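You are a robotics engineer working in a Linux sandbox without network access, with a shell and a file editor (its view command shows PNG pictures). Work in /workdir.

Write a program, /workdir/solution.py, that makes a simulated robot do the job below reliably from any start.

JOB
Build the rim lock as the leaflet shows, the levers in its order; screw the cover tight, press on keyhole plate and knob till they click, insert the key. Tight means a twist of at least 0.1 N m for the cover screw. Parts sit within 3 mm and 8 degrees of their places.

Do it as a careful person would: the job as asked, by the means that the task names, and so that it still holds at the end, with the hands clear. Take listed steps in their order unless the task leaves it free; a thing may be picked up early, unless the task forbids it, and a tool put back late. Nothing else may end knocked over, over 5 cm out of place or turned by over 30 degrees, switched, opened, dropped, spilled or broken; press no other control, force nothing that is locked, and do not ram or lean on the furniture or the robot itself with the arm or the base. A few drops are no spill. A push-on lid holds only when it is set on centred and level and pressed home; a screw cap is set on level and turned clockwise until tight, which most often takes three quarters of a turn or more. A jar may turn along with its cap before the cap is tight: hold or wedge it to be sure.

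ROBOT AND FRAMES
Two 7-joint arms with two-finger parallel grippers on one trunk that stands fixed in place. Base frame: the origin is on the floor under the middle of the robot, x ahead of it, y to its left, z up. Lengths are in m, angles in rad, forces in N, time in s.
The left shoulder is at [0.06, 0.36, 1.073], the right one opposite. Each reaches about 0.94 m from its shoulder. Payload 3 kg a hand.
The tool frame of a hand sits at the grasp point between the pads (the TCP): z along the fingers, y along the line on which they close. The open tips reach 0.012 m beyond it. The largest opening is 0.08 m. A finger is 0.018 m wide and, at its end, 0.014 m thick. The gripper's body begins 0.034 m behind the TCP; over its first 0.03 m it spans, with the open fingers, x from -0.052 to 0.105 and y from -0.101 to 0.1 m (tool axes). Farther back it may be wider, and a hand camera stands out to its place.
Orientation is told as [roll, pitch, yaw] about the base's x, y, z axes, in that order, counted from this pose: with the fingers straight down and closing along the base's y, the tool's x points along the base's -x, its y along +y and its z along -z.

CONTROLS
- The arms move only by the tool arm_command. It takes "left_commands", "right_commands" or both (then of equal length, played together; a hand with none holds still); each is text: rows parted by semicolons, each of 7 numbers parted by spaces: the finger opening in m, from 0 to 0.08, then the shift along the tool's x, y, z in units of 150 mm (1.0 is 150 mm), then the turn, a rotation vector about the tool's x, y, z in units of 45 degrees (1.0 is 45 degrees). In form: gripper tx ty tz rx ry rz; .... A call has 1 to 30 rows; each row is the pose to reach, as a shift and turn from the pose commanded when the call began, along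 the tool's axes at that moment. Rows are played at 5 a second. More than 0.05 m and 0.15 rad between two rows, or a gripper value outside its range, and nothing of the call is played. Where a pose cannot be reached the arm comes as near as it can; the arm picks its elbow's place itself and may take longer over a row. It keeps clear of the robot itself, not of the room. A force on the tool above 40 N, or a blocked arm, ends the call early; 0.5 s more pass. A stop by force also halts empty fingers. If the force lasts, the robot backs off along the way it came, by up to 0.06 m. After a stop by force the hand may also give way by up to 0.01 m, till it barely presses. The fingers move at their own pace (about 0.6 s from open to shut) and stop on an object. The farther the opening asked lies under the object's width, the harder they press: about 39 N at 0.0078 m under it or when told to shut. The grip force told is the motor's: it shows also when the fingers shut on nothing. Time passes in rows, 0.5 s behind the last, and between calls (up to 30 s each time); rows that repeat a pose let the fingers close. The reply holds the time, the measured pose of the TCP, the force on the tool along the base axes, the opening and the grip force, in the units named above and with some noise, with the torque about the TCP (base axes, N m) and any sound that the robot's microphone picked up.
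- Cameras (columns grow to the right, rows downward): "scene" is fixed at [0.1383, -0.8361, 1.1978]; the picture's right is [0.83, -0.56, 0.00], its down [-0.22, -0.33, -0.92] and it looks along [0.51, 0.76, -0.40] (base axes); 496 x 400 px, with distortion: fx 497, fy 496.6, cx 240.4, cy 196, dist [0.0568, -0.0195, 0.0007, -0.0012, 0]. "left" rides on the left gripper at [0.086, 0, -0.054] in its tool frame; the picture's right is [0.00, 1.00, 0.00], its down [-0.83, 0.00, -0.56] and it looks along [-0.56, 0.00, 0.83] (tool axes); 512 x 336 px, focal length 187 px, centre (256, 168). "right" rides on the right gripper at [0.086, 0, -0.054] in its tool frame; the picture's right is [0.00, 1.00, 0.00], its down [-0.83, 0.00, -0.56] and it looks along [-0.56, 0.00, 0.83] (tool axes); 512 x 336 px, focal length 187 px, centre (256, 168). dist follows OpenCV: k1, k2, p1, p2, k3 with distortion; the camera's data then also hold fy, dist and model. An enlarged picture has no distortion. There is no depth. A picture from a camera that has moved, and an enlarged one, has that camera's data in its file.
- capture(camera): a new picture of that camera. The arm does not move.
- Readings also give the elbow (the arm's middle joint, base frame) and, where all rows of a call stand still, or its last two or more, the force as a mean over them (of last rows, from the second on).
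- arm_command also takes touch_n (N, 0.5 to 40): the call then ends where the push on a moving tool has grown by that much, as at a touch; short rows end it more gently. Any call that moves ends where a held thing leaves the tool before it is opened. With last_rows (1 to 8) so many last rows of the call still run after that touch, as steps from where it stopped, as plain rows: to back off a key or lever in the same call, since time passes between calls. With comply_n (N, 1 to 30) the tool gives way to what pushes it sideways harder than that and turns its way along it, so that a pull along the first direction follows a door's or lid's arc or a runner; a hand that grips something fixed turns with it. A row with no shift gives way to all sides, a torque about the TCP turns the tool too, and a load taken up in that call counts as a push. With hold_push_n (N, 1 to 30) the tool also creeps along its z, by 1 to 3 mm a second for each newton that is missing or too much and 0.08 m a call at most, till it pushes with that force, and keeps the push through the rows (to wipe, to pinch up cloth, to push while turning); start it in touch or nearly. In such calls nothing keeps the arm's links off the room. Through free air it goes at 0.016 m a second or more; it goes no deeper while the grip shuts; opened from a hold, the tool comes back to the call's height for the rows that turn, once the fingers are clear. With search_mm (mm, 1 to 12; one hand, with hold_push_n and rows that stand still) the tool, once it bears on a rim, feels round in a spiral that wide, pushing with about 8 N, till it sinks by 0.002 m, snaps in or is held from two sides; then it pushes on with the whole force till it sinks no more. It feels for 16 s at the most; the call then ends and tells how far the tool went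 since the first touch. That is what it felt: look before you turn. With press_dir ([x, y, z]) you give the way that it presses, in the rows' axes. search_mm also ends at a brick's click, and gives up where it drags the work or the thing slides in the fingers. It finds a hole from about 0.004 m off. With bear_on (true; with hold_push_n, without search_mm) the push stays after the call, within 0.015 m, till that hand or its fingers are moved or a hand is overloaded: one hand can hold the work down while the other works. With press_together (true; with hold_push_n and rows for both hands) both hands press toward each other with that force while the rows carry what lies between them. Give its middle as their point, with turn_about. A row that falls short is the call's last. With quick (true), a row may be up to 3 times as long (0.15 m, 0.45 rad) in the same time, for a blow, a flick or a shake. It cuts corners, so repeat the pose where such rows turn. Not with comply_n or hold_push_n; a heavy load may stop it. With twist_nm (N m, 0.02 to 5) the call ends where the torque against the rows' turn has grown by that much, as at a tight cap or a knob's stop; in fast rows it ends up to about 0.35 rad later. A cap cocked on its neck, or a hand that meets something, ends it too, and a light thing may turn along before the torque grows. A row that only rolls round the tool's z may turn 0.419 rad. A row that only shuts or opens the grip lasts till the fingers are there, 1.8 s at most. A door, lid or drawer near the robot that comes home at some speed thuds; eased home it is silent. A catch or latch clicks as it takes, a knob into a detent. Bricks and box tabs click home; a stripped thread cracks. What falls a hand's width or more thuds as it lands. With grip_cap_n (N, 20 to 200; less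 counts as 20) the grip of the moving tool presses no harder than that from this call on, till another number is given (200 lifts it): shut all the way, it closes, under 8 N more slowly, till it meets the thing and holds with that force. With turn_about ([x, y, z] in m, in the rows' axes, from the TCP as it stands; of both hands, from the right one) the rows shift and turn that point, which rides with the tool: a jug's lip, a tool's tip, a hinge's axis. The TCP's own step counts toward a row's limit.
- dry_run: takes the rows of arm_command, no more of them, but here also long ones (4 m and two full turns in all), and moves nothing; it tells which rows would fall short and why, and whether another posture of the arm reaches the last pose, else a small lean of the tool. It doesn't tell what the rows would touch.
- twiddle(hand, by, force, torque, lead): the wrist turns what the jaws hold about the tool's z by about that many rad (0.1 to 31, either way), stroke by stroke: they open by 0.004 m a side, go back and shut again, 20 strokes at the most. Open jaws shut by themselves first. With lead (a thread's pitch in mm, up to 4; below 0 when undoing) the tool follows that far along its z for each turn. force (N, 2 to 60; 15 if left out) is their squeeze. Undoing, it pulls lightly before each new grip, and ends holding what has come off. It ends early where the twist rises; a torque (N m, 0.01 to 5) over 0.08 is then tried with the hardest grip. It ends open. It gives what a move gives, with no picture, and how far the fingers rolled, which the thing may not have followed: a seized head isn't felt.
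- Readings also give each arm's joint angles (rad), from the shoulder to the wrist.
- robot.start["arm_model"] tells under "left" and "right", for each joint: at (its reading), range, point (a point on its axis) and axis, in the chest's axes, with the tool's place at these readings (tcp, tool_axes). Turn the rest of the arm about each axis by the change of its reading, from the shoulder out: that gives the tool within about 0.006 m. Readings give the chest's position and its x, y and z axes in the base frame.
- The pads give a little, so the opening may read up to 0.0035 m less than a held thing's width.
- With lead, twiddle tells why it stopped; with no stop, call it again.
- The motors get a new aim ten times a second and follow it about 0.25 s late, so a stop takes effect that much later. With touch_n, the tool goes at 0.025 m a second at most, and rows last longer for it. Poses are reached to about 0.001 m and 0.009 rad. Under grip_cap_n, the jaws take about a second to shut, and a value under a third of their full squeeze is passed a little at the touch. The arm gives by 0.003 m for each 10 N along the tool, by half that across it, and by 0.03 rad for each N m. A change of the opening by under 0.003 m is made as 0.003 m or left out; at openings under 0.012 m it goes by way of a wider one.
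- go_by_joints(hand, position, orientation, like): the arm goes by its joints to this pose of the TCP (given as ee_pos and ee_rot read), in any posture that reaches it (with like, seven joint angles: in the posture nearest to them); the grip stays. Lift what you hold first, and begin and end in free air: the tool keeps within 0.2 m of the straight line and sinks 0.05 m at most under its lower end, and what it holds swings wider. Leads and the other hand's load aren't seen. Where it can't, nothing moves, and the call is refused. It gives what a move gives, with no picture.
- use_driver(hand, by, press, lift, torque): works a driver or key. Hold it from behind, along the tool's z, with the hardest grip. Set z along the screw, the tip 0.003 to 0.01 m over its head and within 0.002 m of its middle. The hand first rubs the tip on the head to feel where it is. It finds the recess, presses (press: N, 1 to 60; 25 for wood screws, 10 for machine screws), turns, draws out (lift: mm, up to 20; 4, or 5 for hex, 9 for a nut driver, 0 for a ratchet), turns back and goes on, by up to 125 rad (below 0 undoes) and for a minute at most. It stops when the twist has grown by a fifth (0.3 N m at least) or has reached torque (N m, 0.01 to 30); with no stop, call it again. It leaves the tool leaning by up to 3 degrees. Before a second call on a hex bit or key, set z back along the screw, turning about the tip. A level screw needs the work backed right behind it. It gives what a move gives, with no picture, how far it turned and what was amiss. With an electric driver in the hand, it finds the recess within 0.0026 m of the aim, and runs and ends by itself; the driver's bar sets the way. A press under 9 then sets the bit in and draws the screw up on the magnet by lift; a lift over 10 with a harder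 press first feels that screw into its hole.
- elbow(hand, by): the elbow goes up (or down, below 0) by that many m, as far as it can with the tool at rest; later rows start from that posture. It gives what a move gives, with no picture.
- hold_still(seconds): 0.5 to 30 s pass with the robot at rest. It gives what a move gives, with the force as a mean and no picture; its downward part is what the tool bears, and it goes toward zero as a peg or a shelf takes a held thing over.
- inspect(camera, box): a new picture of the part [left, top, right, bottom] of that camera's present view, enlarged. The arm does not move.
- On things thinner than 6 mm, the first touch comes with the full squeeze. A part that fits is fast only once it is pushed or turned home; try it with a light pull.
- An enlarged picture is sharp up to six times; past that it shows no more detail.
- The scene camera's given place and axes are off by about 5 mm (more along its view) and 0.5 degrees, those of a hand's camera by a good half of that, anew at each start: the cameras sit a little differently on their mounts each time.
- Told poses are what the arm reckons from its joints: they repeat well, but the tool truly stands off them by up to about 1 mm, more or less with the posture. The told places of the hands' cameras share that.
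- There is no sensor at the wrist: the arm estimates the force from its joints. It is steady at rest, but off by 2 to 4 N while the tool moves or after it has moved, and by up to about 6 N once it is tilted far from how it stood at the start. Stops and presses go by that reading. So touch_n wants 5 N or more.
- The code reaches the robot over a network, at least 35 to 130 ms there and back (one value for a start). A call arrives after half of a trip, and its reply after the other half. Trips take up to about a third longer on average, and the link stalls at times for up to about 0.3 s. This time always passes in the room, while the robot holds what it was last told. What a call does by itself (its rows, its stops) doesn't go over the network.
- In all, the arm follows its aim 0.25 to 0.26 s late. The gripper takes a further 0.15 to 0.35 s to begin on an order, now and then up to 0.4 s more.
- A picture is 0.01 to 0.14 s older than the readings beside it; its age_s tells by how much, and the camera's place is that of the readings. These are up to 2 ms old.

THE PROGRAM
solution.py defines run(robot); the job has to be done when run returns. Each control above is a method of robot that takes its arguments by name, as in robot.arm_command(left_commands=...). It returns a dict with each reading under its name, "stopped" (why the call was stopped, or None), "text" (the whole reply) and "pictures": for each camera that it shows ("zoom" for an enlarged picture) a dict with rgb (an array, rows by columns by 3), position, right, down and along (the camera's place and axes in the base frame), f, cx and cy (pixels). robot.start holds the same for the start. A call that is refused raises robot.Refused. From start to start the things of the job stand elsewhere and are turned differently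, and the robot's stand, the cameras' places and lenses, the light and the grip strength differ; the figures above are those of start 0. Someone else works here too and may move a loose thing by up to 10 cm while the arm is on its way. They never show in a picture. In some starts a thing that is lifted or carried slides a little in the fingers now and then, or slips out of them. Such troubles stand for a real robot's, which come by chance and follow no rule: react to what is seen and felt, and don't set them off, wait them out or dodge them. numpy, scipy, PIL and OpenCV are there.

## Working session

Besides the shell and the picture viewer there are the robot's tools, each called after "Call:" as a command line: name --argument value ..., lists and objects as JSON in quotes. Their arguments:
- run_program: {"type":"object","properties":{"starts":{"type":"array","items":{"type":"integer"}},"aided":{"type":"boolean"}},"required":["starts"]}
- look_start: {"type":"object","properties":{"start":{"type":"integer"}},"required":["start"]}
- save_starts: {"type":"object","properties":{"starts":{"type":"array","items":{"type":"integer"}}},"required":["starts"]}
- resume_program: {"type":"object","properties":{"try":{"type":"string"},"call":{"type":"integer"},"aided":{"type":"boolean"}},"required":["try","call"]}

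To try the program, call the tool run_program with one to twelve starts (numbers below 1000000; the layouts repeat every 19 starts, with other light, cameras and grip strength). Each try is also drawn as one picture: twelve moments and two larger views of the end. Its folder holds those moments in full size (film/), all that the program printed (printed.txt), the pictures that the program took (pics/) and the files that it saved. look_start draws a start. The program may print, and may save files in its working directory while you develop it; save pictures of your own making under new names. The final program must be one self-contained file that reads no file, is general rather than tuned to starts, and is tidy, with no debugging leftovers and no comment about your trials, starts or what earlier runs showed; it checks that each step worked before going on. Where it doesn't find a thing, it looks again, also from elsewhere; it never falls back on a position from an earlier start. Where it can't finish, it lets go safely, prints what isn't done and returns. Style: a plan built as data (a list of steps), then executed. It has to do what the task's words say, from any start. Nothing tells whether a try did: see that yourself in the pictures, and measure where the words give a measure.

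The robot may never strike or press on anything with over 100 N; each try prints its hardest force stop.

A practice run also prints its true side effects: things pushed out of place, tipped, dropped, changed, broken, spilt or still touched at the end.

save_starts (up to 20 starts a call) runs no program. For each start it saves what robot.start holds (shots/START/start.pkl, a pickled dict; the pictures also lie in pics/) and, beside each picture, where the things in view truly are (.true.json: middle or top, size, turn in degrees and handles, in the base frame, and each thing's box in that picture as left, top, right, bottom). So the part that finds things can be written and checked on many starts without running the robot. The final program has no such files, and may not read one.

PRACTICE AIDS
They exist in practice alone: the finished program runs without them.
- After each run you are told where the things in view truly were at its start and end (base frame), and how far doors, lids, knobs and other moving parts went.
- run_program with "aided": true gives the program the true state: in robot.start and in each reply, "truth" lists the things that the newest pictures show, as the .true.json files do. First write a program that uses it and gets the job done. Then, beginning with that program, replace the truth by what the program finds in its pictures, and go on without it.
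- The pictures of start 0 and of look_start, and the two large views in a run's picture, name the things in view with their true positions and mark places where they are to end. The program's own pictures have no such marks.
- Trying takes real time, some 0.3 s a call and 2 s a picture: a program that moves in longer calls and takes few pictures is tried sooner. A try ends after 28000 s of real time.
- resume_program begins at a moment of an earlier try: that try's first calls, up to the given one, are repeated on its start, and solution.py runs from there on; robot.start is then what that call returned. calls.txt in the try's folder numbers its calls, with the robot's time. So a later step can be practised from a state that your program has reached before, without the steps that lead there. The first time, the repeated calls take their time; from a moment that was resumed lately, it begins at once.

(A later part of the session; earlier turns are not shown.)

```bash
cd /workdir && cat src/g_locksmith.py src/h_plan.py
```

```text
from f_lookout import *

# ----------------------------------------------------------------------------
# The skills
# ----------------------------------------------------------------------------


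@dataclass
class Seat:
    """Where a part belongs in the case.

    It has to be lined up from `entry` mm above, and is home when it bears less than `slack` mm
    above. `mates` are points of fitted parts, as (name, point), that it follows. A part that
    would hide the case is held `aside` by that many mm for the cameras.
    """
    pose: np.ndarray
    entry: float
    slack: float = 3.0
    mates: tuple = ()
    aside: float = 0.0
    snaps: bool = False


class Locksmith:
    """The left hand brings the parts from its side and watches; the right one builds."""

    TRIES = 7
    COMFORT, MOST_SLIDE = 780.0, 44.0
    FAR_POINTS = {"rack": (-26, 44, 0), "case": (26, 54, 0)}
    NUDGES = np.vstack([np.zeros((2, 2)), arc(0, 0, 1.0, count=4)])
    PRESSES, TORQUE = (18.0, 30.0), 0.2

    def __init__(self, robot):
        self.robot, self.bench = robot, Bench()
        self.left, self.right = Arm(robot, "left"), Arm(robot, "right")
        self.lookout = Lookout(self.bench, (self.left, self.right))
        self.seats, self.lever_order, self.clicked = {}, None, set()
        self.holder = self.held = self.grasp = None
        self.headroom = 9.0

    def attempt(self, step):
        """Does a step, going at it afresh after each setback; tells whether it is done."""
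        missing = None
        for count in range(self.TRIES):
            try:
                if missing:
                    self.find(missing, count)
                step.skill(self, *step.arguments)
                return True
            except (Setback, self.robot.Refused) as setback:
                print(f"{step.label}: {setback}")
                missing = getattr(setback, "missing", None)
        return False

    def stand_back(self):
        """Puts down what is held and takes both hands clear of the work."""
        for action in (self.put_back, lambda: self.park(self.left), lambda: self.park(self.right)):
            try:
                action()
            except (Setback, self.robot.Refused) as setback:
                print(f"while standing back: {setback}")

    # -- getting about

    def carry(self, arm, *targets, **options):
        """Moves an arm; a part that it holds goes along."""
        done = arm.move(*targets, **options)
        self.note_hold()
        return done

    def note_hold(self):
        """Notes where the held part is, or about where it has fallen."""
        if not self.held:
            return
        name, arm, grasp = self.held, self.holder, self.grasp
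        place = arm.pose @ inverse(grasp.tool)
        if arm.width > 1.5 and "left the tool" not in arm.text:
            self.bench.loose[name] = place
            return
        self.holder = self.held = None
        fall = Relief(self.bench.bodies(name), 0.5).clearance(apply(place, KINDS[name].shape.points))
        self.bench.loose[name] = next((end for end in (grasp.source, grasp.target) if apart(end, place) < 8),
                                      lifted(place, -fall))
        raise Setback(f"the {name} slipped out of the {arm.side} hand")

    def travel(self, arm, goal):
        """Goes to the goal over all that is in the way; a part is carried no higher than needed."""
        points = np.vstack([finger_points(arm.width)[::6], PALM_SKIN[::3]])
        start, height, without = arm.aim, max(arm.aim[2, 3], goal[2, 3]), []
        if arm is self.holder:
            points = np.vstack([points, apply(inverse(self.grasp.tool), KINDS[self.held].shape.points[::3])])
            without = [self.held]
        elif apart(start, goal) > 40:
            height = max(height, TABLE + 110)
        relief = Relief(self.bench.bodies(*without), 8.0)
        ends = [lifted(end, height - end[2, 3]) for end in (start, goal)]
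        path = [ends[0], *arm.way(*ends, 6.0, 3.0)]
        rise = max(0.0, self.headroom - min(relief.clearance(apply(tool, points)) for tool in path))
        first, last = (arm.within_reach(lifted(end, rise)) for end in ends)
        if not self.carry(arm, first, first, last, last, goal):
            self.headroom = min(self.headroom + 15, 54)
            raise Setback(f"the {arm.side} arm was stopped on its way")

    def park(self, arm):
        goal = flat(620, 330 * arm.sign, 930) @ DOWN
        if np.abs(arm.aim - goal).max() > 3:
            self.travel(arm, goal)

    def give_way(self, arm, place, distance):
        if apart(arm.aim, place) < distance:
            self.park(arm)

    def watch(self, place):
        """Puts the left camera where it sees this place from the side, under the right hand."""
        goal = flat(*place[:2, 3], 850, -50) @ shift(x=-240) @ turn("y", -20) @ DOWN
        if np.abs(self.left.aim - goal).max() > 15:
            self.travel(self.left, goal)
        self.left.set_opening(80)

    # -- finding things

    def take_stock(self):
        for arm in (self.left, self.right):
            arm.opening = 80.0
            arm.move(lifted(arm.aim, max(0, 1040 - arm.aim[2, 3])), flat(680, 235 * arm.sign, 1040) @ DOWN)
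        for arm in (self.left, self.right):
            viewpoints = [flat(x, y * arm.sign, z, yaw * arm.sign) @ DOWN for x, y, z, yaw in
                          ((680, 235, 1040, 0), (700, 300, 1000, -35), (720, 200, 1060, 25), (620, 260, 960, 0))]
            if not any(arm.move(viewpoint) and arm.calibrate() for viewpoint in viewpoints):
                raise Setback(f"the {arm.side} camera does not show its fingers clearly")
            if not any(arm.move(viewpoint) and self.lookout.survey(arm) for viewpoint in viewpoints):
                raise Setback(f"not all parts were found on the {arm.side}")

    def read_leaflet(self):
        arm = self.right
        self.left.move(flat(620, 330, 1000) @ DOWN)
        for x, y, z, pitch in ((720, -70, 1090, 30), (740, 0, 1060, 40), (740, -180, 1040, 40)):
            arm.move(flat(x, y, z) @ turn("y", -pitch) @ DOWN)
            self.lever_order = self.lookout.read_leaflet(arm)
            if self.lever_order:
                return
        raise Setback("the leaflet could not be read")

    def find(self, name, count):
        """Searches round a thing's last known place from two sides; the higher the count, the wider."""
        last = pose(apply(self.bench.pose(name), KINDS[name].shape.middle))
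        x, y = last[:2, 3]
        arm, other = (self.left, self.right) if y > 60 or self.held else (self.right, self.left)
        self.park(other)
        reach = 100 + 20 * count + 0.7 * KINDS[name].shape.radius
        area = (max(x - reach, 540), min(x + reach, 990), y - reach, y + reach)
        heading = np.degrees(np.arctan2(*((x, y) - arm.shoulder[:2])[::-1])) + (15 if count % 2 else -15)
        pictures = []
        for swing in (30, -30) if count % 2 else (-30, 30):
            viewpoint = flat(x, y, TABLE + 70 + reach, heading + swing) @ shift(x=70 - reach) @ DOWN
            self.travel(arm, arm.within_reach(viewpoint))
            arm.set_opening(80)
            pictures.append(self.lookout.overview(arm, area))
        carrier = self.bench.carrier_of(name)
        if carrier:
            before = self.bench.pose(name)
            if self.lookout.spot(pictures, carrier, area) and apart(before, self.bench.pose(name)) > 5:
                return
        if not self.lookout.spot(pictures, name, area):
            raise Setback(f"the {name} was not found", name)

    # -- taking and leaving things

    def approach(self, arm, name, choose):
        """Comes over a thing and looks at it; gives the grasp chosen for where it lies now."""
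        grasp = choose()
        for _ in range(3):
            if grasp is None:
                raise Setback(f"no way to take the {name}", name)
            over = lifted(grasp.source @ grasp.tool, 30)
            self.travel(arm, over)
            arm.set_opening(max(grasp.opening, 30))
            self.lookout.check(arm, name)
            grasp = choose()
            if grasp and np.abs(to_vector(inverse(over) @ grasp.source @ grasp.tool)[3:]).max() < 0.2:
                return grasp
        raise Setback(f"the {name} does not lie still")

    def take(self, arm, name, choose):
        grasp = self.approach(arm, name, choose)
        tool = grasp.source @ grasp.tool
        arm.opening = grasp.opening
        arm.move(lifted(tool, 30), lifted(tool, 14))
        arm.lower(14)
        if arm.pose[2, 3] > tool[2, 3] + 2:
            arm.move(lifted(tool, 30))
            raise Setback(f"the fingers met something on their way to the {name}", name)
        arm.set_opening(0)
        if abs(arm.width - grasp.grip.width) > 3.5:
            arm.set_opening(grasp.opening)
            arm.move(lifted(tool, 30))
            raise Setback(f"the fingers did not shut on the {name}", name)
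        self.holder, self.held, self.grasp = arm, name, grasp

    def let_go(self, gap):
        """Takes the push off the held part, opens by the gap and rises."""
        arm = self.holder
        self.note_hold()
        self.holder = self.held = None
        if np.linalg.norm((arm.pose - arm.aim)[:3, 3]) > 1.5:
            arm.play([pose(arm.pose[:3, 3], arm.aim[:3, :3])])
        arm.set_opening(arm.width + gap)
        arm.move(lifted(arm.aim, 30), step=8)

    def lay_down(self, place, gap):
        arm, name = self.holder, self.held
        self.travel(arm, lifted(place @ self.grasp.tool, 8))
        arm.lower(8.5)
        self.let_go(gap)
        self.bench.loose[name] = place

    def put_back(self):
        if self.held:
            self.park(self.left if self.holder is self.right else self.right)
            self.lay_down(self.grasp.source, self.grasp.opening - self.grasp.grip.width)

    def slide(self, arm, name, distance):
        """Draws a thing toward the arm along the table."""
        self.take(arm, name, lambda: Planner(self.bench, name).slide(arm, distance))
        grasp = self.grasp
        arm.move(grasp.target @ inverse(grasp.source) @ arm.aim, step=4)
        self.bench.put(name, arm.pose @ inverse(grasp.tool))
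        self.let_go(6)

    def draw_near(self, name):
        """Slides the rack or the case till its farthest place is in easy reach of the right hand."""
        distance = apart(self.bench.pose(name) @ pose(self.FAR_POINTS[name]), pose(self.right.shoulder))
        if distance > self.COMFORT + 8:
            self.park(self.left)
            self.slide(self.right, name, min(distance - self.COMFORT, self.MOST_SLIDE))

    def fetch(self, name):
        """Gets a part into the right hand, by way of the left one where that is plainer."""
        def direct():
            return next(Planner(self.bench, name).grasps(self.right, self.bench.pose(name), self.target_of(name)), None)

        def by_left():
            return Planner(self.bench, name).hand_over(self.left, self.right, self.bench.pose(name), self.target_of(name))

        plainest = next(Planner(self.bench, name).grasps(self.right, None, self.target_of(name)), None)
        if plainest is None:
            self.draw_near("case")
            raise Setback(f"no way to put the {name} in its place", "case")
        grasp = direct()
        if grasp is None and self.bench.carrier_of(name) == "rack":
            self.draw_near("rack")
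        elif grasp is None or grasp.lean() > plainest.lean() + 4 and by_left():
            self.park(self.right)
            if KINDS[name].handles and by_left() is None:
                self.slide(self.left, name, 70)
            self.take(self.left, name, by_left)
            self.lay_down(self.grasp.target, 8)
        self.give_way(self.left, self.bench.pose(name), 300)
        self.take(self.right, name, direct)

    # -- building

    def target_of(self, name):
        """A part's seat in the base frame, moved as far as its mates sit off their own seats."""
        seat, change = self.seats[name], np.eye(4)
        if seat.mates:
            planned = np.array([apply(self.seats[mate].pose, point) for mate, point in seat.mates])
            actual = np.array([apply(self.bench.built[mate], point) for mate, point in seat.mates])
            a, b = ((points - points.mean(0)) @ (1, 1j, 0) for points in (planned, actual))
            angle = wrap(np.degrees(np.angle(np.vdot(a, b))), 90)
            change = shift(*actual.mean(0)[:2]) @ turn("z", angle) @ shift(*-planned.mean(0)[:2])
        return self.bench.pose("case") @ change @ seat.pose

    def aim_for(self, name):
        """The tool's pose with the held part in its seat."""
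        return KINDS[name].nearest(self.target_of(name), self.grasp.target) @ self.grasp.tool

    def hover_for(self, name):
        seat, home = self.seats[name], self.aim_for(name)
        return pose(-seat.aside * upright(home)[:3, 0]) @ lifted(home, seat.entry + 4)

    def note_built(self, name, place):
        """Notes a part's measured place in the case, level and at its seat's height."""
        place = inverse(self.bench.pose("case")) @ place @ shift(z=KINDS[name].height())
        self.bench.loose.pop(name, None)
        self.bench.built[name] = flat(*place[:2, 3], self.seats[name].pose[2, 3], yaw_of(place))

    def line_up(self, name):
        """Brings the held part over its seat, by what both cameras see of it and of the lock."""
        arm, corners = self.right, KINDS[name].shape.corners
        for _ in range(3):
            views = self.lookout.view_lock((arm, self.left), apply(self.bench.pose(name), corners))
            fit = self.lookout.in_hand(views, name, arm.pose, self.grasp)
            if fit.share < self.lookout.SEEN:
                self.put_back()
                raise Setback(f"the {name} was not in the hand as it was taken")
            self.grasp.tool = inverse(fit.pose) @ arm.pose
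            self.note_hold()
            for mate in {mate for mate, _ in self.seats[name].mates}:
                seen = self.lookout.in_lock(views, mate, self.bench.pose(mate), 0.3)
                if seen.share > self.lookout.SEEN:
                    self.note_built(mate, seen.pose)
            goal, points = self.hover_for(name), apply(fit.pose, corners)
            if np.linalg.norm(apply(goal @ inverse(arm.pose), points) - points, axis=1).max() < 4:
                return
            self.carry(arm, goal)

    def insert(self, name):
        """Lowers the held part into its seat; where it bears too early, looks and tries again."""
        arm, seat = self.right, self.seats[name]
        self.give_way(self.left, self.target_of(name), 210)
        self.travel(arm, self.hover_for(name))
        self.watch(self.target_of(name))
        for nudge in self.NUDGES:
            self.line_up(name)
            home = shift(*nudge) @ self.aim_for(name)
            if apart(arm.aim, home) > 8:
                self.carry(arm, lifted(home, seat.entry + 4), step=15)
            arm.settle(lifted(home, seat.entry + 1), 0.25)
            arm.lower(seat.entry + 3)
            self.note_hold()
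            if arm.pose[2, 3] < home[2, 3] + seat.slack:
                return
            above = lifted(arm.aim, home[2, 3] + seat.entry + 4 - arm.aim[2, 3])
            self.carry(arm, above, above, self.hover_for(name), step=8)
            if not Planner(self.bench, name).has_room(arm, home, [arm.width], Planner.TIGHT):
                break
        self.put_back()
        raise Setback(f"the {name} did not go into its place")

    def sits(self, name, place):
        """Measures a part that should be in its seat, and notes where it is."""
        kind, arm = KINDS[name], self.right
        if np.linalg.norm((arm.aim - place)[:3, 3]) > 125:
            self.give_way(self.left, place, 210)
            self.travel(arm, flat(*place[:2, 3], TABLE + 120) @ DOWN)
        self.watch(place)
        views = self.lookout.view_lock((arm, self.left), apply(place, kind.shape.corners))
        fit = self.lookout.in_lock(views, name, kind.nearest(self.target_of(name), place), 1.0)
        if fit.share < self.lookout.SEEN:
            raise Setback(f"the {name} does not show in its place", name)
        target = kind.nearest(self.target_of(name), fit.pose) @ pose(kind.shape.middle)
        error = to_vector(inverse(target) @ fit.pose @ pose(kind.shape.middle))
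        self.bench.loose[name] = fit.pose
        return np.linalg.norm(error[:3]) < 2.7 and np.degrees(np.linalg.norm(error[3:])) < 7

    def fit(self, name, seat):
        """Puts a part into the case, unless it has fallen into its seat by itself."""
        self.seats[name], arm = seat, self.right
        if self.held and self.holder is not arm:
            self.put_back()
        if not self.held:
            place = self.bench.pose(name)
            if np.linalg.norm((place - self.target_of(name))[:3, 3]) < 4 and self.sits(name, place):
                return self.note_built(name, self.bench.pose(name))
            self.fetch(name)
        clicks = arm.clicks
        self.insert(name)
        for force in self.PRESSES if seat.snaps else ():
            if arm.clicks == clicks:
                arm.lower(seat.slack + 0.3 * force, force)
        if arm.clicks > clicks:
            self.clicked.add(name)
        self.let_go(Planner.RELEASE)
        if not self.sits(name, self.bench.pose(name)):
            raise Setback(f"the {name} does not sit right")
        self.note_built(name, self.bench.pose(name))

    def fit_lever(self, level, seat):
        self.fit(self.lever_order[level], seat)

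    def stand_over(self, name, tips):
        """The handiest upright pose of the right hand over a fitted part, its tips at this height in the case."""
        place = self.bench.pose("case") @ shift(*self.bench.built[name][:2, 3], tips + TIP_REACH)
        tools = [place @ turn("z", yaw) @ DOWN for yaw in range(0, 360, 15)]
        relief = Relief(self.bench.bodies(name), 1.5)
        roomy = [tool for tool in tools if relief.clearance(apply(tool, finger_points(19))) > 0.2]
        return min(roomy or tools, key=self.right.strain)

    def press_home(self, name):
        """Presses on a part with shut fingers till it clicks, unless it has done so already."""
        if name in self.clicked:
            return
        arm, clicks = self.right, self.right.clicks
        top = self.bench.built[name][2, 3] + KINDS[name].height()
        self.travel(arm, self.stand_over(name, top + 30))
        self.lookout.view_lock([arm], apply(self.bench.pose(name), KINDS[name].shape.corners))
        arm.opening = 0.0
        arm.move(self.stand_over(name, top + 10))
        arm.lower(24, self.PRESSES[-1])
        arm.move(lifted(arm.aim, 30), step=8)
        if arm.clicks == clicks:
            raise Setback(f"the {name} did not click")
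        self.clicked.add(name)

    def tighten(self, name):
        """Turns a screw down with the fingers till it is tight and its head is on the cover."""
        arm, corners = self.right, KINDS[name].shape.corners
        for _ in range(6):
            tool = self.stand_over(name, LID + 1)
            arm.opening = 19.0
            self.travel(arm, lifted(tool, 12))
            arm.lower(12)
            reply = arm.twiddle(4.9, self.TORQUE, 0.05)
            arm.move(lifted(arm.aim, 30), step=8)
            self.watch(self.bench.pose(name))
            views = self.lookout.view_lock((arm, self.left), apply(self.bench.pose(name), corners))
            down = self.bench.pose("case") @ shift(*self.bench.built[name][:2, 3], LID - 11)
            fit = self.lookout.in_lock(views, name, down, 1.0)
            if reply["stopped"] and fit.share > self.lookout.SEEN and fit.pose[2, 3] < down[2, 3] + 1.2:
                self.bench.built[name] = inverse(self.bench.pose("case")) @ down
                return
        raise Setback(f"the {name} did not get tight")
from g_locksmith import *

# ----------------------------------------------------------------------------
# The plan
# ----------------------------------------------------------------------------


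class Step:
    def __init__(self, label, skill, *arguments):
        self.label, self.skill, self.arguments = label, skill, arguments


def fitting(name, *seat, **options):
    return Step(f"fit the {name}", Locksmith.fit, name, Seat(*seat, **options))


def on(name, *points):
    return tuple((name, point) for point in points)


PLAN = [
    Step("find the parts", Locksmith.take_stock),
    Step("read the leaflet", Locksmith.read_leaflet),
    Step("draw the rack into reach", Locksmith.draw_near, "rack"),
    Step("draw the case into reach", Locksmith.draw_near, "case"),
    fitting("follower", flat(*HUB, FLOOR), 13),
    fitting("latch", flat(0.2, 22, FLOOR), 22),
    fitting("snib", flat(26, 54.5, FLOOR), 22),
    fitting("spring", flat(-28, 22, FLOOR), 10, slack=2.0),
    fitting("bolt", flat(0.2, -14, FLOOR), 28),
    fitting("link", flat(-28.9, 22, 11), 10, mates=on("follower", (0, -16, 17)) + on("latch", (-8, 0, 17))),
    *(Step(f"fit lever {level + 1}", Locksmith.fit_lever, level, Seat(flat(*PIVOT, 6 + 3 * level), 25 - 3 * level))
      for level in range(len(LEVERS))),
    fitting("cover", flat(0, 0, RIM), 7, aside=45),
    fitting("first screw", flat(*SCREW_POSTS[0], 22.5), 5, slack=2.5),
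    Step("tighten the first screw", Locksmith.tighten, "first screw"),
    fitting("second screw", flat(*SCREW_POSTS[1], 22.5), 5, slack=2.5),
    Step("tighten the second screw", Locksmith.tighten, "second screw"),
    fitting("spindle", flat(*HUB, FLOOR), 25, slack=5, mates=on("follower", (-4, 0, 0), (4, 0, 0))),
    fitting("keyhole plate", flat(*KEYWAY, LID), 4.5, slack=2.4, snaps=True,
            mates=on("cover", (1, -38, 0), (19, -38, 0))),
    Step("press the keyhole plate till it clicks", Locksmith.press_home, "keyhole plate"),
    fitting("rose", flat(*HUB, LID), 27, mates=on("spindle", (0, 0, 50))),
    fitting("key", flat(*KEYWAY, 0), 34, slack=5, mates=on("keyhole plate", (0, 0, 6))),
    fitting("knob", flat(*HUB, 36), 18, slack=6, snaps=True, mates=on("spindle", (-4, 0, 50), (4, 0, 50))),
    Step("press the knob till it clicks", Locksmith.press_home, "knob"),
]


def run(robot):
    locksmith, steps = Locksmith(robot), list(PLAN)
    while steps and locksmith.attempt(steps[0]):
        steps.pop(0)
    locksmith.stand_back()
    print("Not done: " + "; ".join(step.label for step in steps) if steps else "The rim lock is built.")
```

```bash
cd /workdir && cat w/x_dev.py dev.py build.py w/ev.sh w/lg.sh; ls runs | tail -20; nproc; free -g
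```

```text
import pickle,time,base64,zlib,re,sys
np.set_printoptions(suppress=True,linewidth=200,precision=2)
LOG=open('log.txt','w'); T0=time.time(); SPENT={}
_print=print
def log(*a): _print(*a,file=LOG,flush=True)
TN={'case':'rim lock case','bolt':'dead bolt','latch':'bevelled latch','follower':'brass follower','cover':'black lock cover','rose':'brass rose','spring':'latch spring','link':'copper link','snib':'snib slide','spindle':'square spindle','key':'long door key'}
class Counting:
    def __init__(s,r,n): s.r,s.n,s.start,s.truth,s.t=r,n,r.start,{},0; s.Refused=r.Refused
    def __getattr__(s,k):
        f=getattr(s.r,k)
        def g(**kw):
            t0=time.time(); o=f(**kw); s.n+=1; SPENT[k]=SPENT.get(k,0)+time.time()-t0
            tr=o.get('truth') or []
            for t in (tr.get('things',[]) if isinstance(tr,dict) else tr):
                p=s.truth.get(t['name']); s.truth[t['name']]=t
                if p is None or np.abs(np.subtract(p['centre'],t['centre'])).max()>.0025 or abs(wrap(p['yaw']-t['yaw']))>3 or abs(p['tilt']-t['tilt'])>3: log('    TRUE',t['name'],np.array(t['centre'])*1e3,t['yaw'],t['tilt'])
            if k not in('inspect','capture'):
                h='left' if 'left_commands' in kw or kw.get('hand')=='left' else 'right'; s.t=o.get('t',0)
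                extra=[l for l in o['text'].split('\n') if not re.match(r'(t:|(left|right)_(ee|wrist|moment|grip|grasp|joint|elbow)|chest|\w+ joints allow)',l)]
                log('  #%d %s %s rows=%d %s p=%s w=%.1f F=%s t=%.0f %s'%(s.n,k[:7],h[0],kw.get(h+'_commands','').count(';')+1,{a:b for a,b in kw.items() if 'commands' not in a} or '',np.array(o[h+'_ee_pos'])*1e3,o[h+'_gripper_width']*1e3,np.array(o[h+'_wrist_force']).round(1),s.t,' | '.join(extra)[:400]))
                if k=='twiddle': log('   stopped=',o['stopped'],[q for q in o if not q.startswith(('left_','right_'))],o['right_moment'])
            return o
        return g
NF=[0]; _bf=best_fit
def kname(s): return next((n for n,k in KINDS.items() if k.shape is s),'closed' if s is CLOSED_CASE.shape else 'PALM' if s is PALM else 'FINGER')
def best_fit(pictures,shape,guesses,doubt,**o):
    f=_bf(pictures,shape,guesses,doubt,**o); name=kname(shape).split()[-1]; NF[0]+=1
    d=to_vector(inverse(guesses[0])@f.pose); who=sys._getframe(1).f_code.co_name
    if who=='follow': who=sys._getframe(2).f_code.co_name
    if who=='in_lock': who=sys._getframe(3).f_code.co_name
    log('  fit%d %s %s p=%s yaw %.1f tilt %.1f share %.2f n %d d0=%s %s'%(NF[0],who,name,f.pose[:3,3],yaw_of(f.pose),tilt_of(f.pose),f.share,f.count,d[:3],np.degrees(d[3:])))
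    if KEEP and (who!='view_lock' or f.share<.6): pickle.dump(dict(name=name,pics=[dict(rgb=cv2.imencode('.jpg',p.rgb,[1,95,cv2.IMWRITE_JPEG_SAMPLING_FACTOR,cv2.IMWRITE_JPEG_SAMPLING_FACTOR_444])[1],f=p.focal,c=p.centre,camera=p.camera,blockers=[(kname(s),T) for s,T in p.blockers]) for p in pictures],guesses=guesses,doubt=doubt,o=o,pose=f.pose),open('fit%03d.pkl'%NF[0],'wb'))
    return f
def snapshot(w,i):
    st=dict(i=i,n=w.robot.n,loose=w.bench.loose,built=w.bench.built,order=w.lever_order,tints=w.lookout.tints,clicked=w.clicked,arms=[{k:getattr(a,k) for k in('aim','opening','correction','offset')} for a in(w.left,w.right)])
    pickle.dump(st,open('state%02d.pkl'%i,'wb'))
def restore(w,st):
    fix=lambda D:{k:from_vector(to_vector(v)) for k,v in D.items()}
    w.bench.loose.update(fix(st['loose'])); w.bench.built.update(fix(st['built'])); w.lever_order=st['order']; w.lookout.tints=st.get('tints',{}); w.clicked=st.get('clicked',set())
    w.right.read(w.robot.hold_still(seconds=0.5)); o=w.robot.hold_still(seconds=0.5)
    for a,d in zip((w.left,w.right),st['arms']): a.__dict__.update(d); a.read(o); np.abs(a.aim-a.pose).max()>2 and (print("REPLAY OFF",(a.aim-a.pose)[:3,3]),setattr(a,'aim',a.pose))
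    for s in PLAN:
        if s.skill is Locksmith.fit: w.seats[s.arguments[0]]=s.arguments[1]
        if s.skill is Locksmith.fit_lever and w.lever_order: w.seats[w.lever_order[s.arguments[0]]]=s.arguments[1]
def print(*a): _print(*a); log('PRINT',*a)
def run(robot):
    st=pickle.loads(zlib.decompress(base64.b64decode(STATE))) if STATE else None
    w=Locksmith(Counting(robot,st['n'] if st else 0))
    if st: restore(w,st)
    log('BEGIN',time.strftime('%H:%M:%S')); fails=0
    for i in range(st['i'] if st else 0,min(STOP,len(PLAN))):
        if i in SKIP: continue
        log('STEP',i,PLAN[i].label,'real',round(time.time()-T0),'cpu',round(time.process_time()),{k:round(v) for k,v in SPENT.items()})
        if not w.attempt(PLAN[i]):
            print('FAILED',i); fails+=1
            if i<2 or fails>1: break
            try: w.put_back()
            except Setback as e: print(e)
        snapshot(w,i+1)
    if 'after' in globals(): after(w)
    w.stand_back(); log('END',time.strftime('%H:%M:%S'),{k:round(v) for k,v in SPENT.items()})
    _print('end',time.strftime('%H:%M'),round(time.time()-T0),'s')
#!/usr/bin/env python3
"""usage: dev.py STOP [try step] [extra.py]: builds a dev solution.py; prints the call to resume at"""
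import sys,pickle,zlib,base64,subprocess,glob
a=sys.argv[1:]; sk=[x[5:] for x in a if x.startswith('skip=')]; a=[x for x in a if not x.startswith('skip=')]; SK=[i for r in (sk[0].split(',') if sk else []) for i in range(int(r.split('-')[0]),int(r.split('-')[-1])+1)]; extra=[x for x in a if x.endswith('.py')]; a=[x for x in a if x not in extra]; st=''
if len(a)>1:
    raw=open(glob.glob(f'/workdir/runs/{a[1]}*')[0]+'/state%02d.pkl'%int(a[2]),'rb').read(); st=base64.b64encode(zlib.compress(raw)).decode(); print('resume',glob.glob(f'/workdir/runs/{a[1]}*')[0].split('/')[-1],'call',pickle.loads(raw)['n'])
open('/workdir/w/x_cfg.py','w').write(f'STOP={a[0]}\nSKIP={SK}\nKEEP=True\nSTATE="{st}"\n')
subprocess.run(['python3','/workdir/build.py','/workdir/w/x_cfg.py','/workdir/w/x_dev.py',*extra])
#!/usr/bin/env python3
"""usage: build.py [extra dev files...]  -> solution.py"""
import sys,glob,re
out=[]
for f in sorted(glob.glob('/workdir/src/[a-z]_*.py'))+sys.argv[1:]:
    s=open(f).read()
    s=re.sub(r'^from [a-z]_\w+ import \*\n','',s,flags=re.M)
    out.append(s.strip('\n')+'\n')
open('/workdir/solution.py','w').write('\n\n'.join(out))
compile(open('/workdir/solution.py').read(),'solution.py','exec')
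print(sum(o.count('\n') for o in out),'lines')
#!/bin/bash
# usage: ev.sh try from [to]: events only
W=${W:-150} /workdir/w/lg.sh $1 $2 $3 | sed -E 's/ (left|right)_mean force: \[[^]]*\]( \|)?//g; s/ real [0-9]+ cpu.*//' | grep -v -E '^ #[0-9]+ [lr] r[0-9]+ p=[^=]*w=[^=]*F=[^=]*t=[0-9]+ ?(left_mean.*|right_mean.*)?$' | awk '!/ (view_lock|spot) /{print; next} {for(i=1;i<NF;i++) if($i=="share"){ if(($2=="spot"&&$(i+1)>0.33)||($2=="view_lock"&&$(i+1)<0.5)) print}}' | grep -v -E "${X:-^$}"
#!/bin/bash
# usage: lg.sh try from_step [to_step]: compact log
awk -v a=$2 -v b=${3:-$2} '/^STEP/{on=($2>=a&&$2<=b)} on' /workdir/runs/$1*/log.txt | sed -E "s/arm_com //; s/ +/ /g; s/\[ /[/g; s/ \]/]/g; s/\{'touch_n': ([0-9]+)(.0)?\}/T\1/; s/stopped in row ([0-9]+) \((\w+) hand\): the force on the tool changed by as much as was asked[^|]*/TOUCH@\1/; s/rows=/r/" | sed -E "s/ (left|right)_mean force: \[[^]]*\]( \|)?//g" | sed -E "s/ ?stops so far: [0-9]+, the hardest at [0-9]+ N( \|)?//" | cut -c1-${W:-170}
014_start0
015_start0
016_start0
017_start0
018_start0
019_start0
020_start0
021_start0
022_start0
023_start0
024_start0
025_start0
026_start0
027_start0
028_start0
029_start0
030_start20
030_start21
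030_start22
030_start23
2
               total        used        free      shared  buff/cache   available
Mem:               3           0           3           0           0           3
Swap:              0           0           0
```

```bash
cd /workdir && grep -h -E "twiddle|stopped=" runs/030_start22/log.txt runs/030_start21/log.txt | cut -c1-520
```

```text
  #502 twiddle r rows=1 {'hand': 'right', 'by': 30.787608005179976, 'force': 15, 'torque': 0.2, 'lead': 0.05} p=[ 709.9 -143.9  781.3] w=17.7 F=[-0.6 -0.6 -0.4] t=820 left_mean force: [-2.38, 0.45, -0.66] | right_mean force: [-0.56, -0.61, -0.33] | fingers rolled: 17.034 | strokes: 8
   stopped= None ['stopped', 'text', 't', 'chest position', 'chest axes', 'fingers rolled', 'strokes', 'truth', 'pictures'] [-0.22, 0.03, -0.08]
  #510 twiddle r rows=1 {'hand': 'right', 'by': 30.787608005179976, 'force': 15, 'torque': 0.2, 'lead': 0.05} p=[ 711.  -145.1  781.6] w=18.0 F=[-1.1 -0.5 -0.6] t=890 left_mean force: [-0.38, 0.35, -0.59] | right_mean force: [-1.27, -0.33, -0.74] | fingers rolled: 18.5 | strokes: 7
   stopped= None ['stopped', 'text', 't', 'chest position', 'chest axes', 'fingers rolled', 'strokes', 'truth', 'pictures'] [-0.1, -0.09, -0.16]
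  #519 twiddle r rows=1 {'hand': 'right', 'by': 30.787608005179976, 'force': 15, 'torque': 0.2, 'lead': 0.05} p=[ 710.5 -143.7  782.8] w=16.2 F=[-1.1 -0.6  0.9] t=927 left_mean force: [-0.17, 0.7, -1.07] | right_mean force: [-1.2, -0.61, 0.87] | fingers rolled: 2.094 | strokes: 3 | stopped: it turns too hard, or the strokes slip, at about 0.14 N m
   stopped= it turns too hard, or the strokes slip, at about 0.14 N m ['stopped', 'text', 't', 'chest position', 'chest axes', 'fingers rolled', 'strokes', 'truth', 'pictures'] [-0.18, -0.03, 0.17]
STEP 18 fit the second screw real 2102 cpu 82 {'arm_command': 916, 'inspect': 135, 'capture': 4, 'twiddle': 956}
STEP 19 tighten the second screw real 2181 cpu 86 {'arm_command': 982, 'inspect': 145, 'capture': 4, 'twiddle': 956}
  #554 twiddle r rows=1 {'hand': 'right', 'by': 30.787608005179976, 'force': 15, 'torque': 0.2, 'lead': 0.05} p=[727.2 -33.  781.3] w=17.7 F=[-0.7  0.2 -0.1] t=1012 left_mean force: [-1.07, 0.13, -0.07] | right_mean force: [-0.89, 0.37, 0.03] | fingers rolled: 6.859 | strokes: 5 | stopped: it turns too hard, or the strokes slip, at about 0.16 N m
   stopped= it turns too hard, or the strokes slip, at about 0.16 N m ['stopped', 'text', 't', 'chest position', 'chest axes', 'fingers rolled', 'strokes', 'truth', 'pictures'] [-0.09, -0.11, -0.05]
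  #562 twiddle r rows=1 {'hand': 'right', 'by': 30.787608005179976, 'force': 15, 'torque': 0.2, 'lead': 0.05} p=[726.3 -32.8 781.2] w=17.7 F=[-1.4  1.1 -0.8] t=1083 left_mean force: [-1.88, -0.16, 0.0] | right_mean force: [-1.32, 0.98, -0.78] | fingers rolled: 18.151 | strokes: 7
   stopped= None ['stopped', 'text', 't', 'chest position', 'chest axes', 'fingers rolled', 'strokes', 'truth', 'pictures'] [-0.21, -0.06, 0.0]
  #571 twiddle r rows=1 {'hand': 'right', 'by': 30.787608005179976, 'force': 15, 'torque': 0.2, 'lead': 0.05} p=[726.6 -32.4 782.2] w=17.1 F=[0.3 2.  0.2] t=1153 left_mean force: [-1.72, -0.79, 0.22] | right_mean force: [0.15, 2.03, 0.27] | fingers rolled: 12.13 | strokes: 7 | stopped: it turns too hard, or the strokes slip, at about 0.15 N m
   stopped= it turns too hard, or the strokes slip, at about 0.15 N m ['stopped', 'text', 't', 'chest position', 'chest axes', 'fingers rolled', 'strokes', 'truth', 'pictures'] [-0.38, 0.09, -0.09]
STEP 20 fit the spindle real 3144 cpu 91 {'arm_command': 1011, 'inspect': 154, 'capture': 4, 'twiddle': 1875}
STEP 21 fit the keyhole plate real 3201 cpu 95 {'arm_command': 1057, 'inspect': 161, 'capture': 4, 'twiddle': 1875}
STEP 22 press the keyhole plate till it clicks real 3275 cpu 98 {'arm_command': 1122, 'inspect': 168, 'capture': 4, 'twiddle': 1875}
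STEP 23 fit the rose real 3275 cpu 98 {'arm_command': 1122, 'inspect': 168, 'capture': 4, 'twiddle': 1875}
STEP 24 fit the key real 3371 cpu 103 {'arm_command': 1206, 'inspect': 175, 'capture': 4, 'twiddle': 1875}
STEP 25 fit the knob real 3502 cpu 114 {'arm_command': 1306, 'inspect': 195, 'capture': 4, 'twiddle': 1875}
STEP 26 press the knob till it clicks real 3797 cpu 124 {'arm_command': 1567, 'inspect': 220, 'capture': 4, 'twiddle': 1875}
END 14:30:28 {'arm_command': 1577, 'inspect': 220, 'capture': 4, 'twiddle': 1875}
  #505 twiddle r rows=1 {'hand': 'right', 'by': 30.787608005179976, 'force': 15, 'torque': 0.2, 'lead': 0.05} p=[ 726.6 -157.4  781.2] w=17.6 F=[0.5 0.  1.1] t=828 left_mean force: [-0.23, 0.29, -1.12] | right_mean force: [-0.2, 0.3, 1.94] | stops so far: 1, the hardest at 40 N | stopped: the force on the tool passed its limit at 40 N (the readings are from after the stop); the commanded pose is now the measured one | fingers rolled: 6.981 | strokes: 4
   stopped= the force on the tool passed its limit at 40 N (the readings are from after the stop); the commanded pose is now the measured one ['stopped', 'text', 't', 'chest position', 'chest axes', 'stops so far', 'fingers rolled', 'strokes', 'truth', 'pictures'] [-0.09, -0.02, 0.19]
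  #513 twiddle r rows=1 {'hand': 'right', 'by': 30.787608005179976, 'force': 15, 'torque': 0.2, 'lead': 0.05} p=[ 726.6 -157.7  781.3] w=17.6 F=[ 0.7  0.1 -0.2] t=897 left_mean force: [-0.06, -0.64, -0.68] | right_mean force: [0.74, -0.02, -0.2] | stops so far: 1, the hardest at 40 N | fingers rolled: 13.98 | strokes: 7
   stopped= None ['stopped', 'text', 't', 'chest position', 'chest axes', 'stops so far', 'fingers rolled', 'strokes', 'truth', 'pictures'] [-0.14, 0.04, -0.02]
  #521 twiddle r rows=1 {'hand': 'right', 'by': 30.787608005179976, 'force': 15, 'torque': 0.2, 'lead': 0.05} p=[ 726.4 -157.4  782.3] w=17.0 F=[ 1.1 -1.6  0.3] t=980 left_mean force: [-0.99, 0.81, -1.2] | right_mean force: [1.01, -1.4, 0.37] | stops so far: 1, the hardest at 40 N | fingers rolled: 17.122 | strokes: 8
   stopped= None ['stopped', 'text', 't', 'chest position', 'chest axes', 'stops so far', 'fingers rolled', 'strokes', 'truth', 'pictures'] [0.22, 0.2, 0.01]
  #529 twiddle r rows=1 {'hand': 'right', 'by': 30.787608005179976, 'force': 15, 'torque': 0.2, 'lead': 0.05} p=[ 726.5 -158.3  782.4] w=17.6 F=[-0.4  0.   0.5] t=1059 left_mean force: [-1.86, -0.36, -0.76] | right_mean force: [-0.43, 0.04, 0.61] | stops so far: 1, the hardest at 40 N | fingers rolled: 18.151 | strokes: 7
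   stopped= None ['stopped', 'text', 't', 'chest position', 'chest axes', 'stops so far', 'fingers rolled', 'strokes', 'truth', 'pictures'] [-0.08, -0.02, -0.02]
  #538 twiddle r rows=1 {'hand': 'right', 'by': 30.787608005179976, 'force': 15, 'torque': 0.2, 'lead': 0.05} p=[ 726.3 -157.9  782.6] w=16.6 F=[0.  0.  0.2] t=1142 left_mean force: [-0.63, 0.42, -0.85] | right_mean force: [-0.14, -0.12, 0.17] | stops so far: 1, the hardest at 40 N | fingers rolled: 18.151 | strokes: 7
   stopped= None ['stopped', 'text', 't', 'chest position', 'chest axes', 'stops so far', 'fingers rolled', 'strokes', 'truth', 'pictures'] [-0.3, -0.11, -0.02]
  #547 twiddle r rows=1 {'hand': 'right', 'by': 30.787608005179976, 'force': 15, 'torque': 0.2, 'lead': 0.05} p=[ 726.1 -158.2  782.7] w=16.6 F=[2.  0.4 0.7] t=1225 left_mean force: [-0.88, 0.19, -0.97] | right_mean force: [1.99, 0.35, 0.83] | stops so far: 1, the hardest at 40 N | fingers rolled: 18.151 | strokes: 7
   stopped= None ['stopped', 'text', 't', 'chest position', 'chest axes', 'stops so far', 'fingers rolled', 'strokes', 'truth', 'pictures'] [-0.2, 0.26, -0.13]
  #556 twiddle r rows=1 {'hand': 'right', 'by': 30.787608005179976, 'force': 15, 'torque': 0.2, 'lead': 0.05} p=[ 726.  -158.9  782.7] w=16.6 F=[0.2 0.5 0.2] t=1305 left_mean force: [-0.87, 0.46, -1.35] | right_mean force: [0.14, 0.51, 0.21] | stops so far: 1, the hardest at 40 N | fingers rolled: 18.151 | strokes: 7
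   stopped= None ['stopped', 'text', 't', 'chest position', 'chest axes', 'stops so far', 'fingers rolled', 'strokes', 'truth', 'pictures'] [-0.08, -0.04, 0.06]
  #565 twiddle r rows=1 {'hand': 'right', 'by': 30.787608005179976, 'force': 15, 'torque': 0.2, 'lead': 0.05} p=[ 724.9 -157.8  782.5] w=16.0 F=[-0.3 -0.7  0.7] t=1354 left_mean force: [-0.88, 0.43, -0.11] | right_mean force: [-0.31, -0.71, 0.68] | stops so far: 1, the hardest at 40 N | fingers rolled: 3.054 | strokes: 5 | stopped: the twist at the wrist rose to the torque asked for
   stopped= the twist at the wrist rose to the torque asked for ['stopped', 'text', 't', 'chest position', 'chest axes', 'stops so far', 'fingers rolled', 'strokes', 'truth', 'pictures'] [-0.01, -0.04, 0.01]
STEP 18 fit the second screw real 3438 cpu 94 {'arm_command': 1018, 'inspect': 169, 'capture': 4, 'twiddle': 2146}
STEP 19 tighten the second screw real 3497 cpu 98 {'arm_command': 1067, 'inspect': 177, 'capture': 4, 'twiddle': 2146}
  #596 twiddle r rows=1 {'hand': 'right', 'by': 30.787608005179976, 'force': 15, 'torque': 0.2, 'lead': 0.05} p=[706.  -45.  781.4] w=17.6 F=[ 0.8  0.3 -0.6] t=1456 left_mean force: [0.73, 0.46, -0.2] | right_mean force: [0.85, 0.28, -0.57] | stops so far: 1, the hardest at 40 N | fingers rolled: 13.98 | strokes: 7
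   stopped= None ['stopped', 'text', 't', 'chest position', 'chest axes', 'stops so far', 'fingers rolled', 'strokes', 'truth', 'pictures'] [0.0, 0.05, -0.02]
  #604 twiddle r rows=1 {'hand': 'right', 'by': 30.787608005179976, 'force': 15, 'torque': 0.2, 'lead': 0.05} p=[706.1 -45.2 781.4] w=17.8 F=[0.6 0.5 0.4] t=1528 left_mean force: [0.93, 1.22, 0.51] | right_mean force: [0.58, 0.64, 0.5] | stops so far: 1, the hardest at 40 N | fingers rolled: 18.151 | strokes: 7
   stopped= None ['stopped', 'text', 't', 'chest position', 'chest axes', 'stops so far', 'fingers rolled', 'strokes', 'truth', 'pictures'] [-0.07, 0.1, 0.1]
  #613 twiddle r rows=1 {'hand': 'right', 'by': 30.787608005179976, 'force': 15, 'torque': 0.2, 'lead': 0.05} p=[706.3 -45.4 782.3] w=17.0 F=[-1.   0.1  0.7] t=1589 left_mean force: [0.25, 0.59, 0.41] | right_mean force: [-1.07, 0.21, 0.67] | stops so far: 1, the hardest at 40 N | fingers rolled: 7.348 | strokes: 6 | stopped: the twist at the wrist rose to the torque asked for
   stopped= the twist at the wrist rose to the torque asked for ['stopped', 'text', 't', 'chest position', 'chest axes', 'stops so far', 'fingers rolled', 'strokes', 'truth', 'pictures'] [0.19, -0.2, 0.05]
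STEP 20 fit the spindle real 4276 cpu 103 {'arm_command': 1093, 'inspect': 186, 'capture': 4, 'twiddle': 2885}
STEP 21 fit the keyhole plate real 4345 cpu 106 {'arm_command': 1152, 'inspect': 193, 'capture': 4, 'twiddle': 2885}
STEP 22 press the keyhole plate till it clicks real 4447 cpu 110 {'arm_command': 1243, 'inspect': 200, 'capture': 4, 'twiddle': 2885}
STEP 23 fit the rose real 4447 cpu 110 {'arm_command': 1243, 'inspect': 200, 'capture': 4, 'twiddle': 2885}
STEP 24 fit the key real 4780 cpu 123 {'arm_command': 1529, 'inspect': 233, 'capture': 6, 'twiddle': 2885}
END 14:51:45 {'arm_command': 1790, 'inspect': 263, 'capture': 8, 'twiddle': 2885}
```

```bash
cd /workdir && w/ev.sh 030_start23 10 | head -70
```

```text
STEP 10 fit lever 1
 fit64 check lever p=[695.36 168.52 756.08] yaw -80.0 tilt 0.1 share 0.78 n 289 d0=[-0.61 -1.2 0.09] [0. 0.07 0.51]
 #280 l r9 T7 p=[700.3 147.8 770.1] w=38.4 F=[0.2 0.8 -0.9] t=429 
 TRUE red lever [699. 140. 757.] -79.0 0
 TRUE red lever [688. 138. 757.] -81.0 0
PRINT fit lever 1: the fingers did not shut on the red lever
 fit65 spot tray p=[692.79 192.94 739.71] yaw 100.2 tilt 0.2 share 0.75 n 271 d0=[0.02 -0.17 -0.29] [0.12 -0.1 0.08]
 fit66 spot tray p=[692.79 192.94 739.71] yaw 100.2 tilt 0.2 share 0.75 n 271 d0=[0.03 -0.17 -0.29] [0.12 -0.1 0.08]
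 fit67 spot tray p=[688.51 217.2 739.57] yaw 100.0 tilt 0.4 share 0.48 n 188 d0=[-0.1 -0.2 -0.43] [0.14 0.33 -0.04]
 fit68 spot tray p=[690.2 208.63 739.13] yaw 100.1 tilt 0.0 share 0.48 n 189 d0=[0.13 -0.39 -0.87] [-0.06 0. 0.01]
 fit69 spot tray p=[700.17 153.03 738.98] yaw 100.1 tilt 0.1 share 0.44 n 159 d0=[0.57 -0.45 -1.02] [-0.15 0.08 -0.03]
 fit70 spot tray p=[709.87 194.7 740.57] yaw 10.1 tilt 0.5 share 0.40 n 158 d0=[0.11 -0.32 0.57] [-0.07 -0.52 0.]
 fit71 spot tray p=[705.83 208.14 743.87] yaw 10.4 tilt 1.5 share 0.56 n 219 d0=[-0.52 0.28 2.37] [1.38 0.53 0.31]
 fit74 spot tray p=[647.27 168.84 744.55] yaw 0.1 tilt 2.5 share 0.36 n 114 d0=[0.22 0.24 3.05] [-0.03 2.51 0.15]
 fit75 spot lever p=[752.26 178.45 756.9] yaw -78.7 tilt 0.2 share 0.62 n 485 d0=[-0.07 -1.51 0.4] [0.16 -0.01 1.4]
 fit76 spot lever p=[752.26 178.45 756.9] yaw -78.7 tilt 0.2 share 0.62 n 485 d0=[-0.08 -1.49 0.4] [0.16 -0.01 1.36]
 fit77 spot lever p=[683.3 165.15 756.87] yaw -81.0 tilt 0.8 share 0.57 n 461 d0=[-0.23 0.65 -1.13] [0.75 0.23 0.03]
 fit78 spot lever p=[638.94 158.23 756.9] yaw -80.4 tilt 0.3 share 0.60 n 466 d0=[-0.52 0.26 -2.6] [-0.09 0.26 -0.29]
 fit79 spot lever p=[683.3 165.15 756.87] yaw -81.0 tilt 0.8 share 0.57 n 461 d0=[-0.23 0.63 -1.13] [0.75 0.23 0.09]
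 fit80 spot lever p=[734.14 280.52 756.99] yaw -79.7 tilt 0.8 share 0.58 n 449 d0=[0.09 -1.47 0.49] [0.42 0.69 0.36]
 fit81 spot lever p=[677.27 270.47 757.21] yaw -79.9 tilt 1.3 share 0.55 n 427 d0=[-0.1 -1.36 0.71] [1.18 0.55 0.15]
 fit82 spot lever p=[682.07 165.02 756.97] yaw -80.7 tilt 1.2 share 0.55 n 444 d0=[-0.03 3.29 0.47] [1.12 0.41 -5.04]
 fit85 check lever p=[681.86 165.48 756.59] yaw -81.0 tilt 0.8 share 0.79 n 292 d0=[-0.54 -1.37 -0.27] [-0.05 0.15 -0.03]
PRINT fit lever 1: no way to take the red lever
 fit86 spot tray p=[690.54 192.21 739.4] yaw 100.2 tilt 1.0 share 0.73 n 264 d0=[-0.02 0.12 -0.6] [-0.99 -0.13 0.07]
 fit87 spot tray p=[690.54 192.21 739.4] yaw 100.2 tilt 1.0 share 0.73 n 263 d0=[0.03 0.12 -0.6] [-1. -0.15 0.07]
 fit88 spot tray p=[682.69 190.89 739.76] yaw 100.1 tilt 0.5 share 0.55 n 200 d0=[-0.2 -0.06 -0.24] [0.08 -0.35 0.1]
 fit89 spot tray p=[704.39 211.8 740.23] yaw 10.1 tilt 1.4 share 0.49 n 176 d0=[-0.02 0.1 0.23] [-0.07 -1.42 0.01]
 fit90 spot tray p=[713.61 60.93 739.35] yaw 100.0 tilt 1.8 share 0.40 n 145 d0=[-2.16 0.54 -0.65] [0.33 1.79 -0.24]
 fit91 spot tray p=[695.07 167.03 739.3] yaw 100.1 tilt 1.1 share 0.50 n 181 d0=[0.04 0.1 -0.7] [-1.07 -0.03 0.01]
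 fit92 spot tray p=[713.68 60.7 741.9] yaw 99.8 tilt 1.4 share 0.37 n 136 d0=[0.54 0.13 0.4] [1.19 -0.77 -0.31]
 fit93 spot tray p=[675.67 174.58 741.86] yaw 10.2 tilt 0.1 share 0.40 n 145 d0=[-0.33 0.44 0.36] [0.07 0.1 -0.14]
 fit94 spot tray p=[653.74 185.71 739.76] yaw 100.1 tilt 0.5 share 0.46 n 165 d0=[0.01 -0.56 -0.24] [0.08 -0.42 -0.73]
 fit96 spot lever p=[677.1 270.57 756.74] yaw -80.1 tilt 2.4 share 0.75 n 470 d0=[-0.05 -0.22 0.24] [2.36 -0. 0.25]
 fit97 spot lever p=[682.2 165.13 757.28] yaw -81.4 tilt 0.6 share 0.68 n 541 d0=[-0.02 0.26 0.78] [0.16 -0.56 -0.39]
 fit98 spot lever p=[734.86 280.61 754.77] yaw -80.1 tilt 0.6 share 0.94 n 15 d0=[-0.06 0.16 -0.23] [-0.1 -0.58 -0.03]
 fit99 spot lever p=[752.2 178.6 756.95] yaw -80.3 tilt 0.3 share 0.74 n 487 d0=[-0.9 -0.65 1.96] [-0.23 -0.22 -0.1]
 fit100 spot lever p=[752.2 178.55 756.96] yaw -80.3 tilt 0.7 share 0.73 n 381 d0=[-0.85 -0.61 1.96] [-0.65 0.27 -0.14]
 fit106 check lever p=[681.98 165.58 757.03] yaw -81.1 tilt 0.5 share 0.59 n 219 d0=[-0.48 -0.15 -0.24] [-0. 0.05 0.27]
 #325 l r9 T7 p=[686.3 145.6 771.4] w=37.8 F=[-1.1 0.8 1.1] t=481 
PRINT fit lever 1: the fingers did not shut on the red lever
 fit107 spot tray p=[691.7 192.55 739.63] yaw 100.2 tilt 0.6 share 0.73 n 295 d0=[-0.13 0.96 -0.37] [0.31 -0.42 0.1]
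 fit108 spot tray p=[690.57 193.78 741.84] yaw 100.1 tilt 1.3 share 0.67 n 270 d0=[0.61 1.64 1.84] [1.29 -0.11 0.05]
 fit109 spot tray p=[686.23 217.47 742.09] yaw 100.1 tilt 1.4 share 0.53 n 214 d0=[0.13 1.76 2.09] [1.38 -0.1 0.03]
 fit110 spot tray p=[687.69 208.64 742.38] yaw 100.1 tilt 1.4 share 0.55 n 221 d0=[0.53 1.03 0.88] [1.37 -0.19 0.04]
 fit111 spot tray p=[694.46 171.42 742.04] yaw 100.0 tilt 1.3 share 0.51 n 207 d0=[-0.49 1.73 2.05] [1.34 0.09 -0.05]
 fit112 spot tray p=[694.77 169.2 742.17] yaw 100.0 tilt 1.4 share 0.52 n 209 d0=[0.02 0.96 0.67] [1.36 0.2 -0.09]
 fit113 spot tray p=[704.98 208.59 744.28] yaw 10.3 tilt 1.1 share 0.58 n 232 d0=[-1.09 0.5 2.78] [1.02 0.39 0.29]
 fit114 spot tray p=[644.4 202.39 737.59] yaw -0.1 tilt 3.8 share 0.49 n 193 d0=[1.03 0.31 -2.41] [-0.44 -3.72 -0.42]
 fit115 spot tray p=[644.38 184.68 737.62] yaw -0.1 tilt 3.8 share 0.50 n 199 d0=[1.55 0.28 -2.38] [-0.02 -3.83 -0.02]
 fit117 spot lever p=[752.42 178.54 756.6] yaw -80.0 tilt 0.5 share 0.58 n 460 d0=[-0.05 -1.42 0.1] [0.44 0.29 0.11]
 fit118 spot lever p=[683.39 165.26 756.51] yaw -80.9 tilt 0.8 share 0.57 n 468 d0=[-0.01 0.06 0.01] [0.73 0.38 0.13]
 fit119 spot lever p=[683.39 165.26 756.51] yaw -80.9 tilt 0.8 share 0.57 n 467 d0=[-0.01 0.11 0.01] [0.73 0.38 0.04]
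 fit120 spot lever p=[639.4 158.39 756.63] yaw -80.4 tilt 1.0 share 0.67 n 454 d0=[0.07 -0.35 0.13] [-0.94 0.34 -0.52]
 fit121 spot lever p=[734. 280.64 756.94] yaw -79.6 tilt 1.0 share 0.58 n 449 d0=[-0. -1.48 0.44] [0.48 0.87 0.28]
 fit122 spot lever p=[677.92 270.55 755.34] yaw -80.4 tilt 1.7 share 0.44 n 164 d0=[-0.07 -0.75 -1.16] [1.45 -0.81 -0.26]
 fit127 check lever p=[681.97 165.29 756.63] yaw -80.9 tilt 0.8 share 0.78 n 288 d0=[-0.26 -1.4 0.13] [-0.06 -0.03 -0.03]
 #351 l r9 T7 p=[686.6 145.1 770.6] w=29.8 F=[-0.5 0.9 1.] t=512 
 TRUE red lever [692. 139. 757.] -82.0 0
 TRUE red lever [679. 137. 757.] -82.0 0
PRINT fit lever 1: the fingers did not shut on the red lever
 fit128 spot tray p=[692.33 192.52 739.34] yaw 100.1 tilt 0.3 share 0.77 n 277 d0=[-0.18 -1.63 -0.66] [0.27 -0.07 0.03]
 fit129 spot tray p=[692.32 192.52 739.35] yaw 100.1 tilt 0.3 share 0.77 n 277 d0=[-0.18 -1.62 -0.65] [0.26 -0.07 0.03]
 fit130 spot tray p=[806.51 -72.4 738.17] yaw 91.2 tilt 0.4 share 0.49 n 108 d0=[-1.73 -1.82 -1.83] [-0.38 -0.14 -0.03]
 fit131 spot tray p=[715.3 61.05 738.74] yaw 99.5 tilt 1.4 share 0.40 n 147 d0=[-1.87 -1.09 -1.26] [0.96 1.03 -0.66]
 fit132 spot tray p=[821.59 -57.68 740.64] yaw 1.2 tilt 0.4 share 0.39 n 85 d0=[0.13 0.21 0.64] [-0.26 -0.28 0.14]
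 fit133 spot tray p=[682.65 190.8 739.42] yaw 100.1 tilt 0.3 share 0.51 n 186 d0=[-0.91 0.49 -0.58] [0.06 -0.26 -0.84]
 fit134 spot tray p=[796.55 -71.88 739.73] yaw 90.1 tilt 1.3 share 0.50 n 163 d0=[-2.5 -1.12 -0.27] [-0.73 1.09 0.48]
 fit135 spot tray p=[704.76 211.05 743.42] yaw 10.1 tilt 0.3 share 0.52 n 188 d0=[0.56 -0.19 1.92] [-0.34 -0.04 -0.01]
 fit136 spot tray p=[799.11 -71.52 739.81] yaw 91.9 tilt 1.7 share 0.46 n 101 d0=[-0.05 0.86 -0.19] [1.34 -0.99 -2.11]
```

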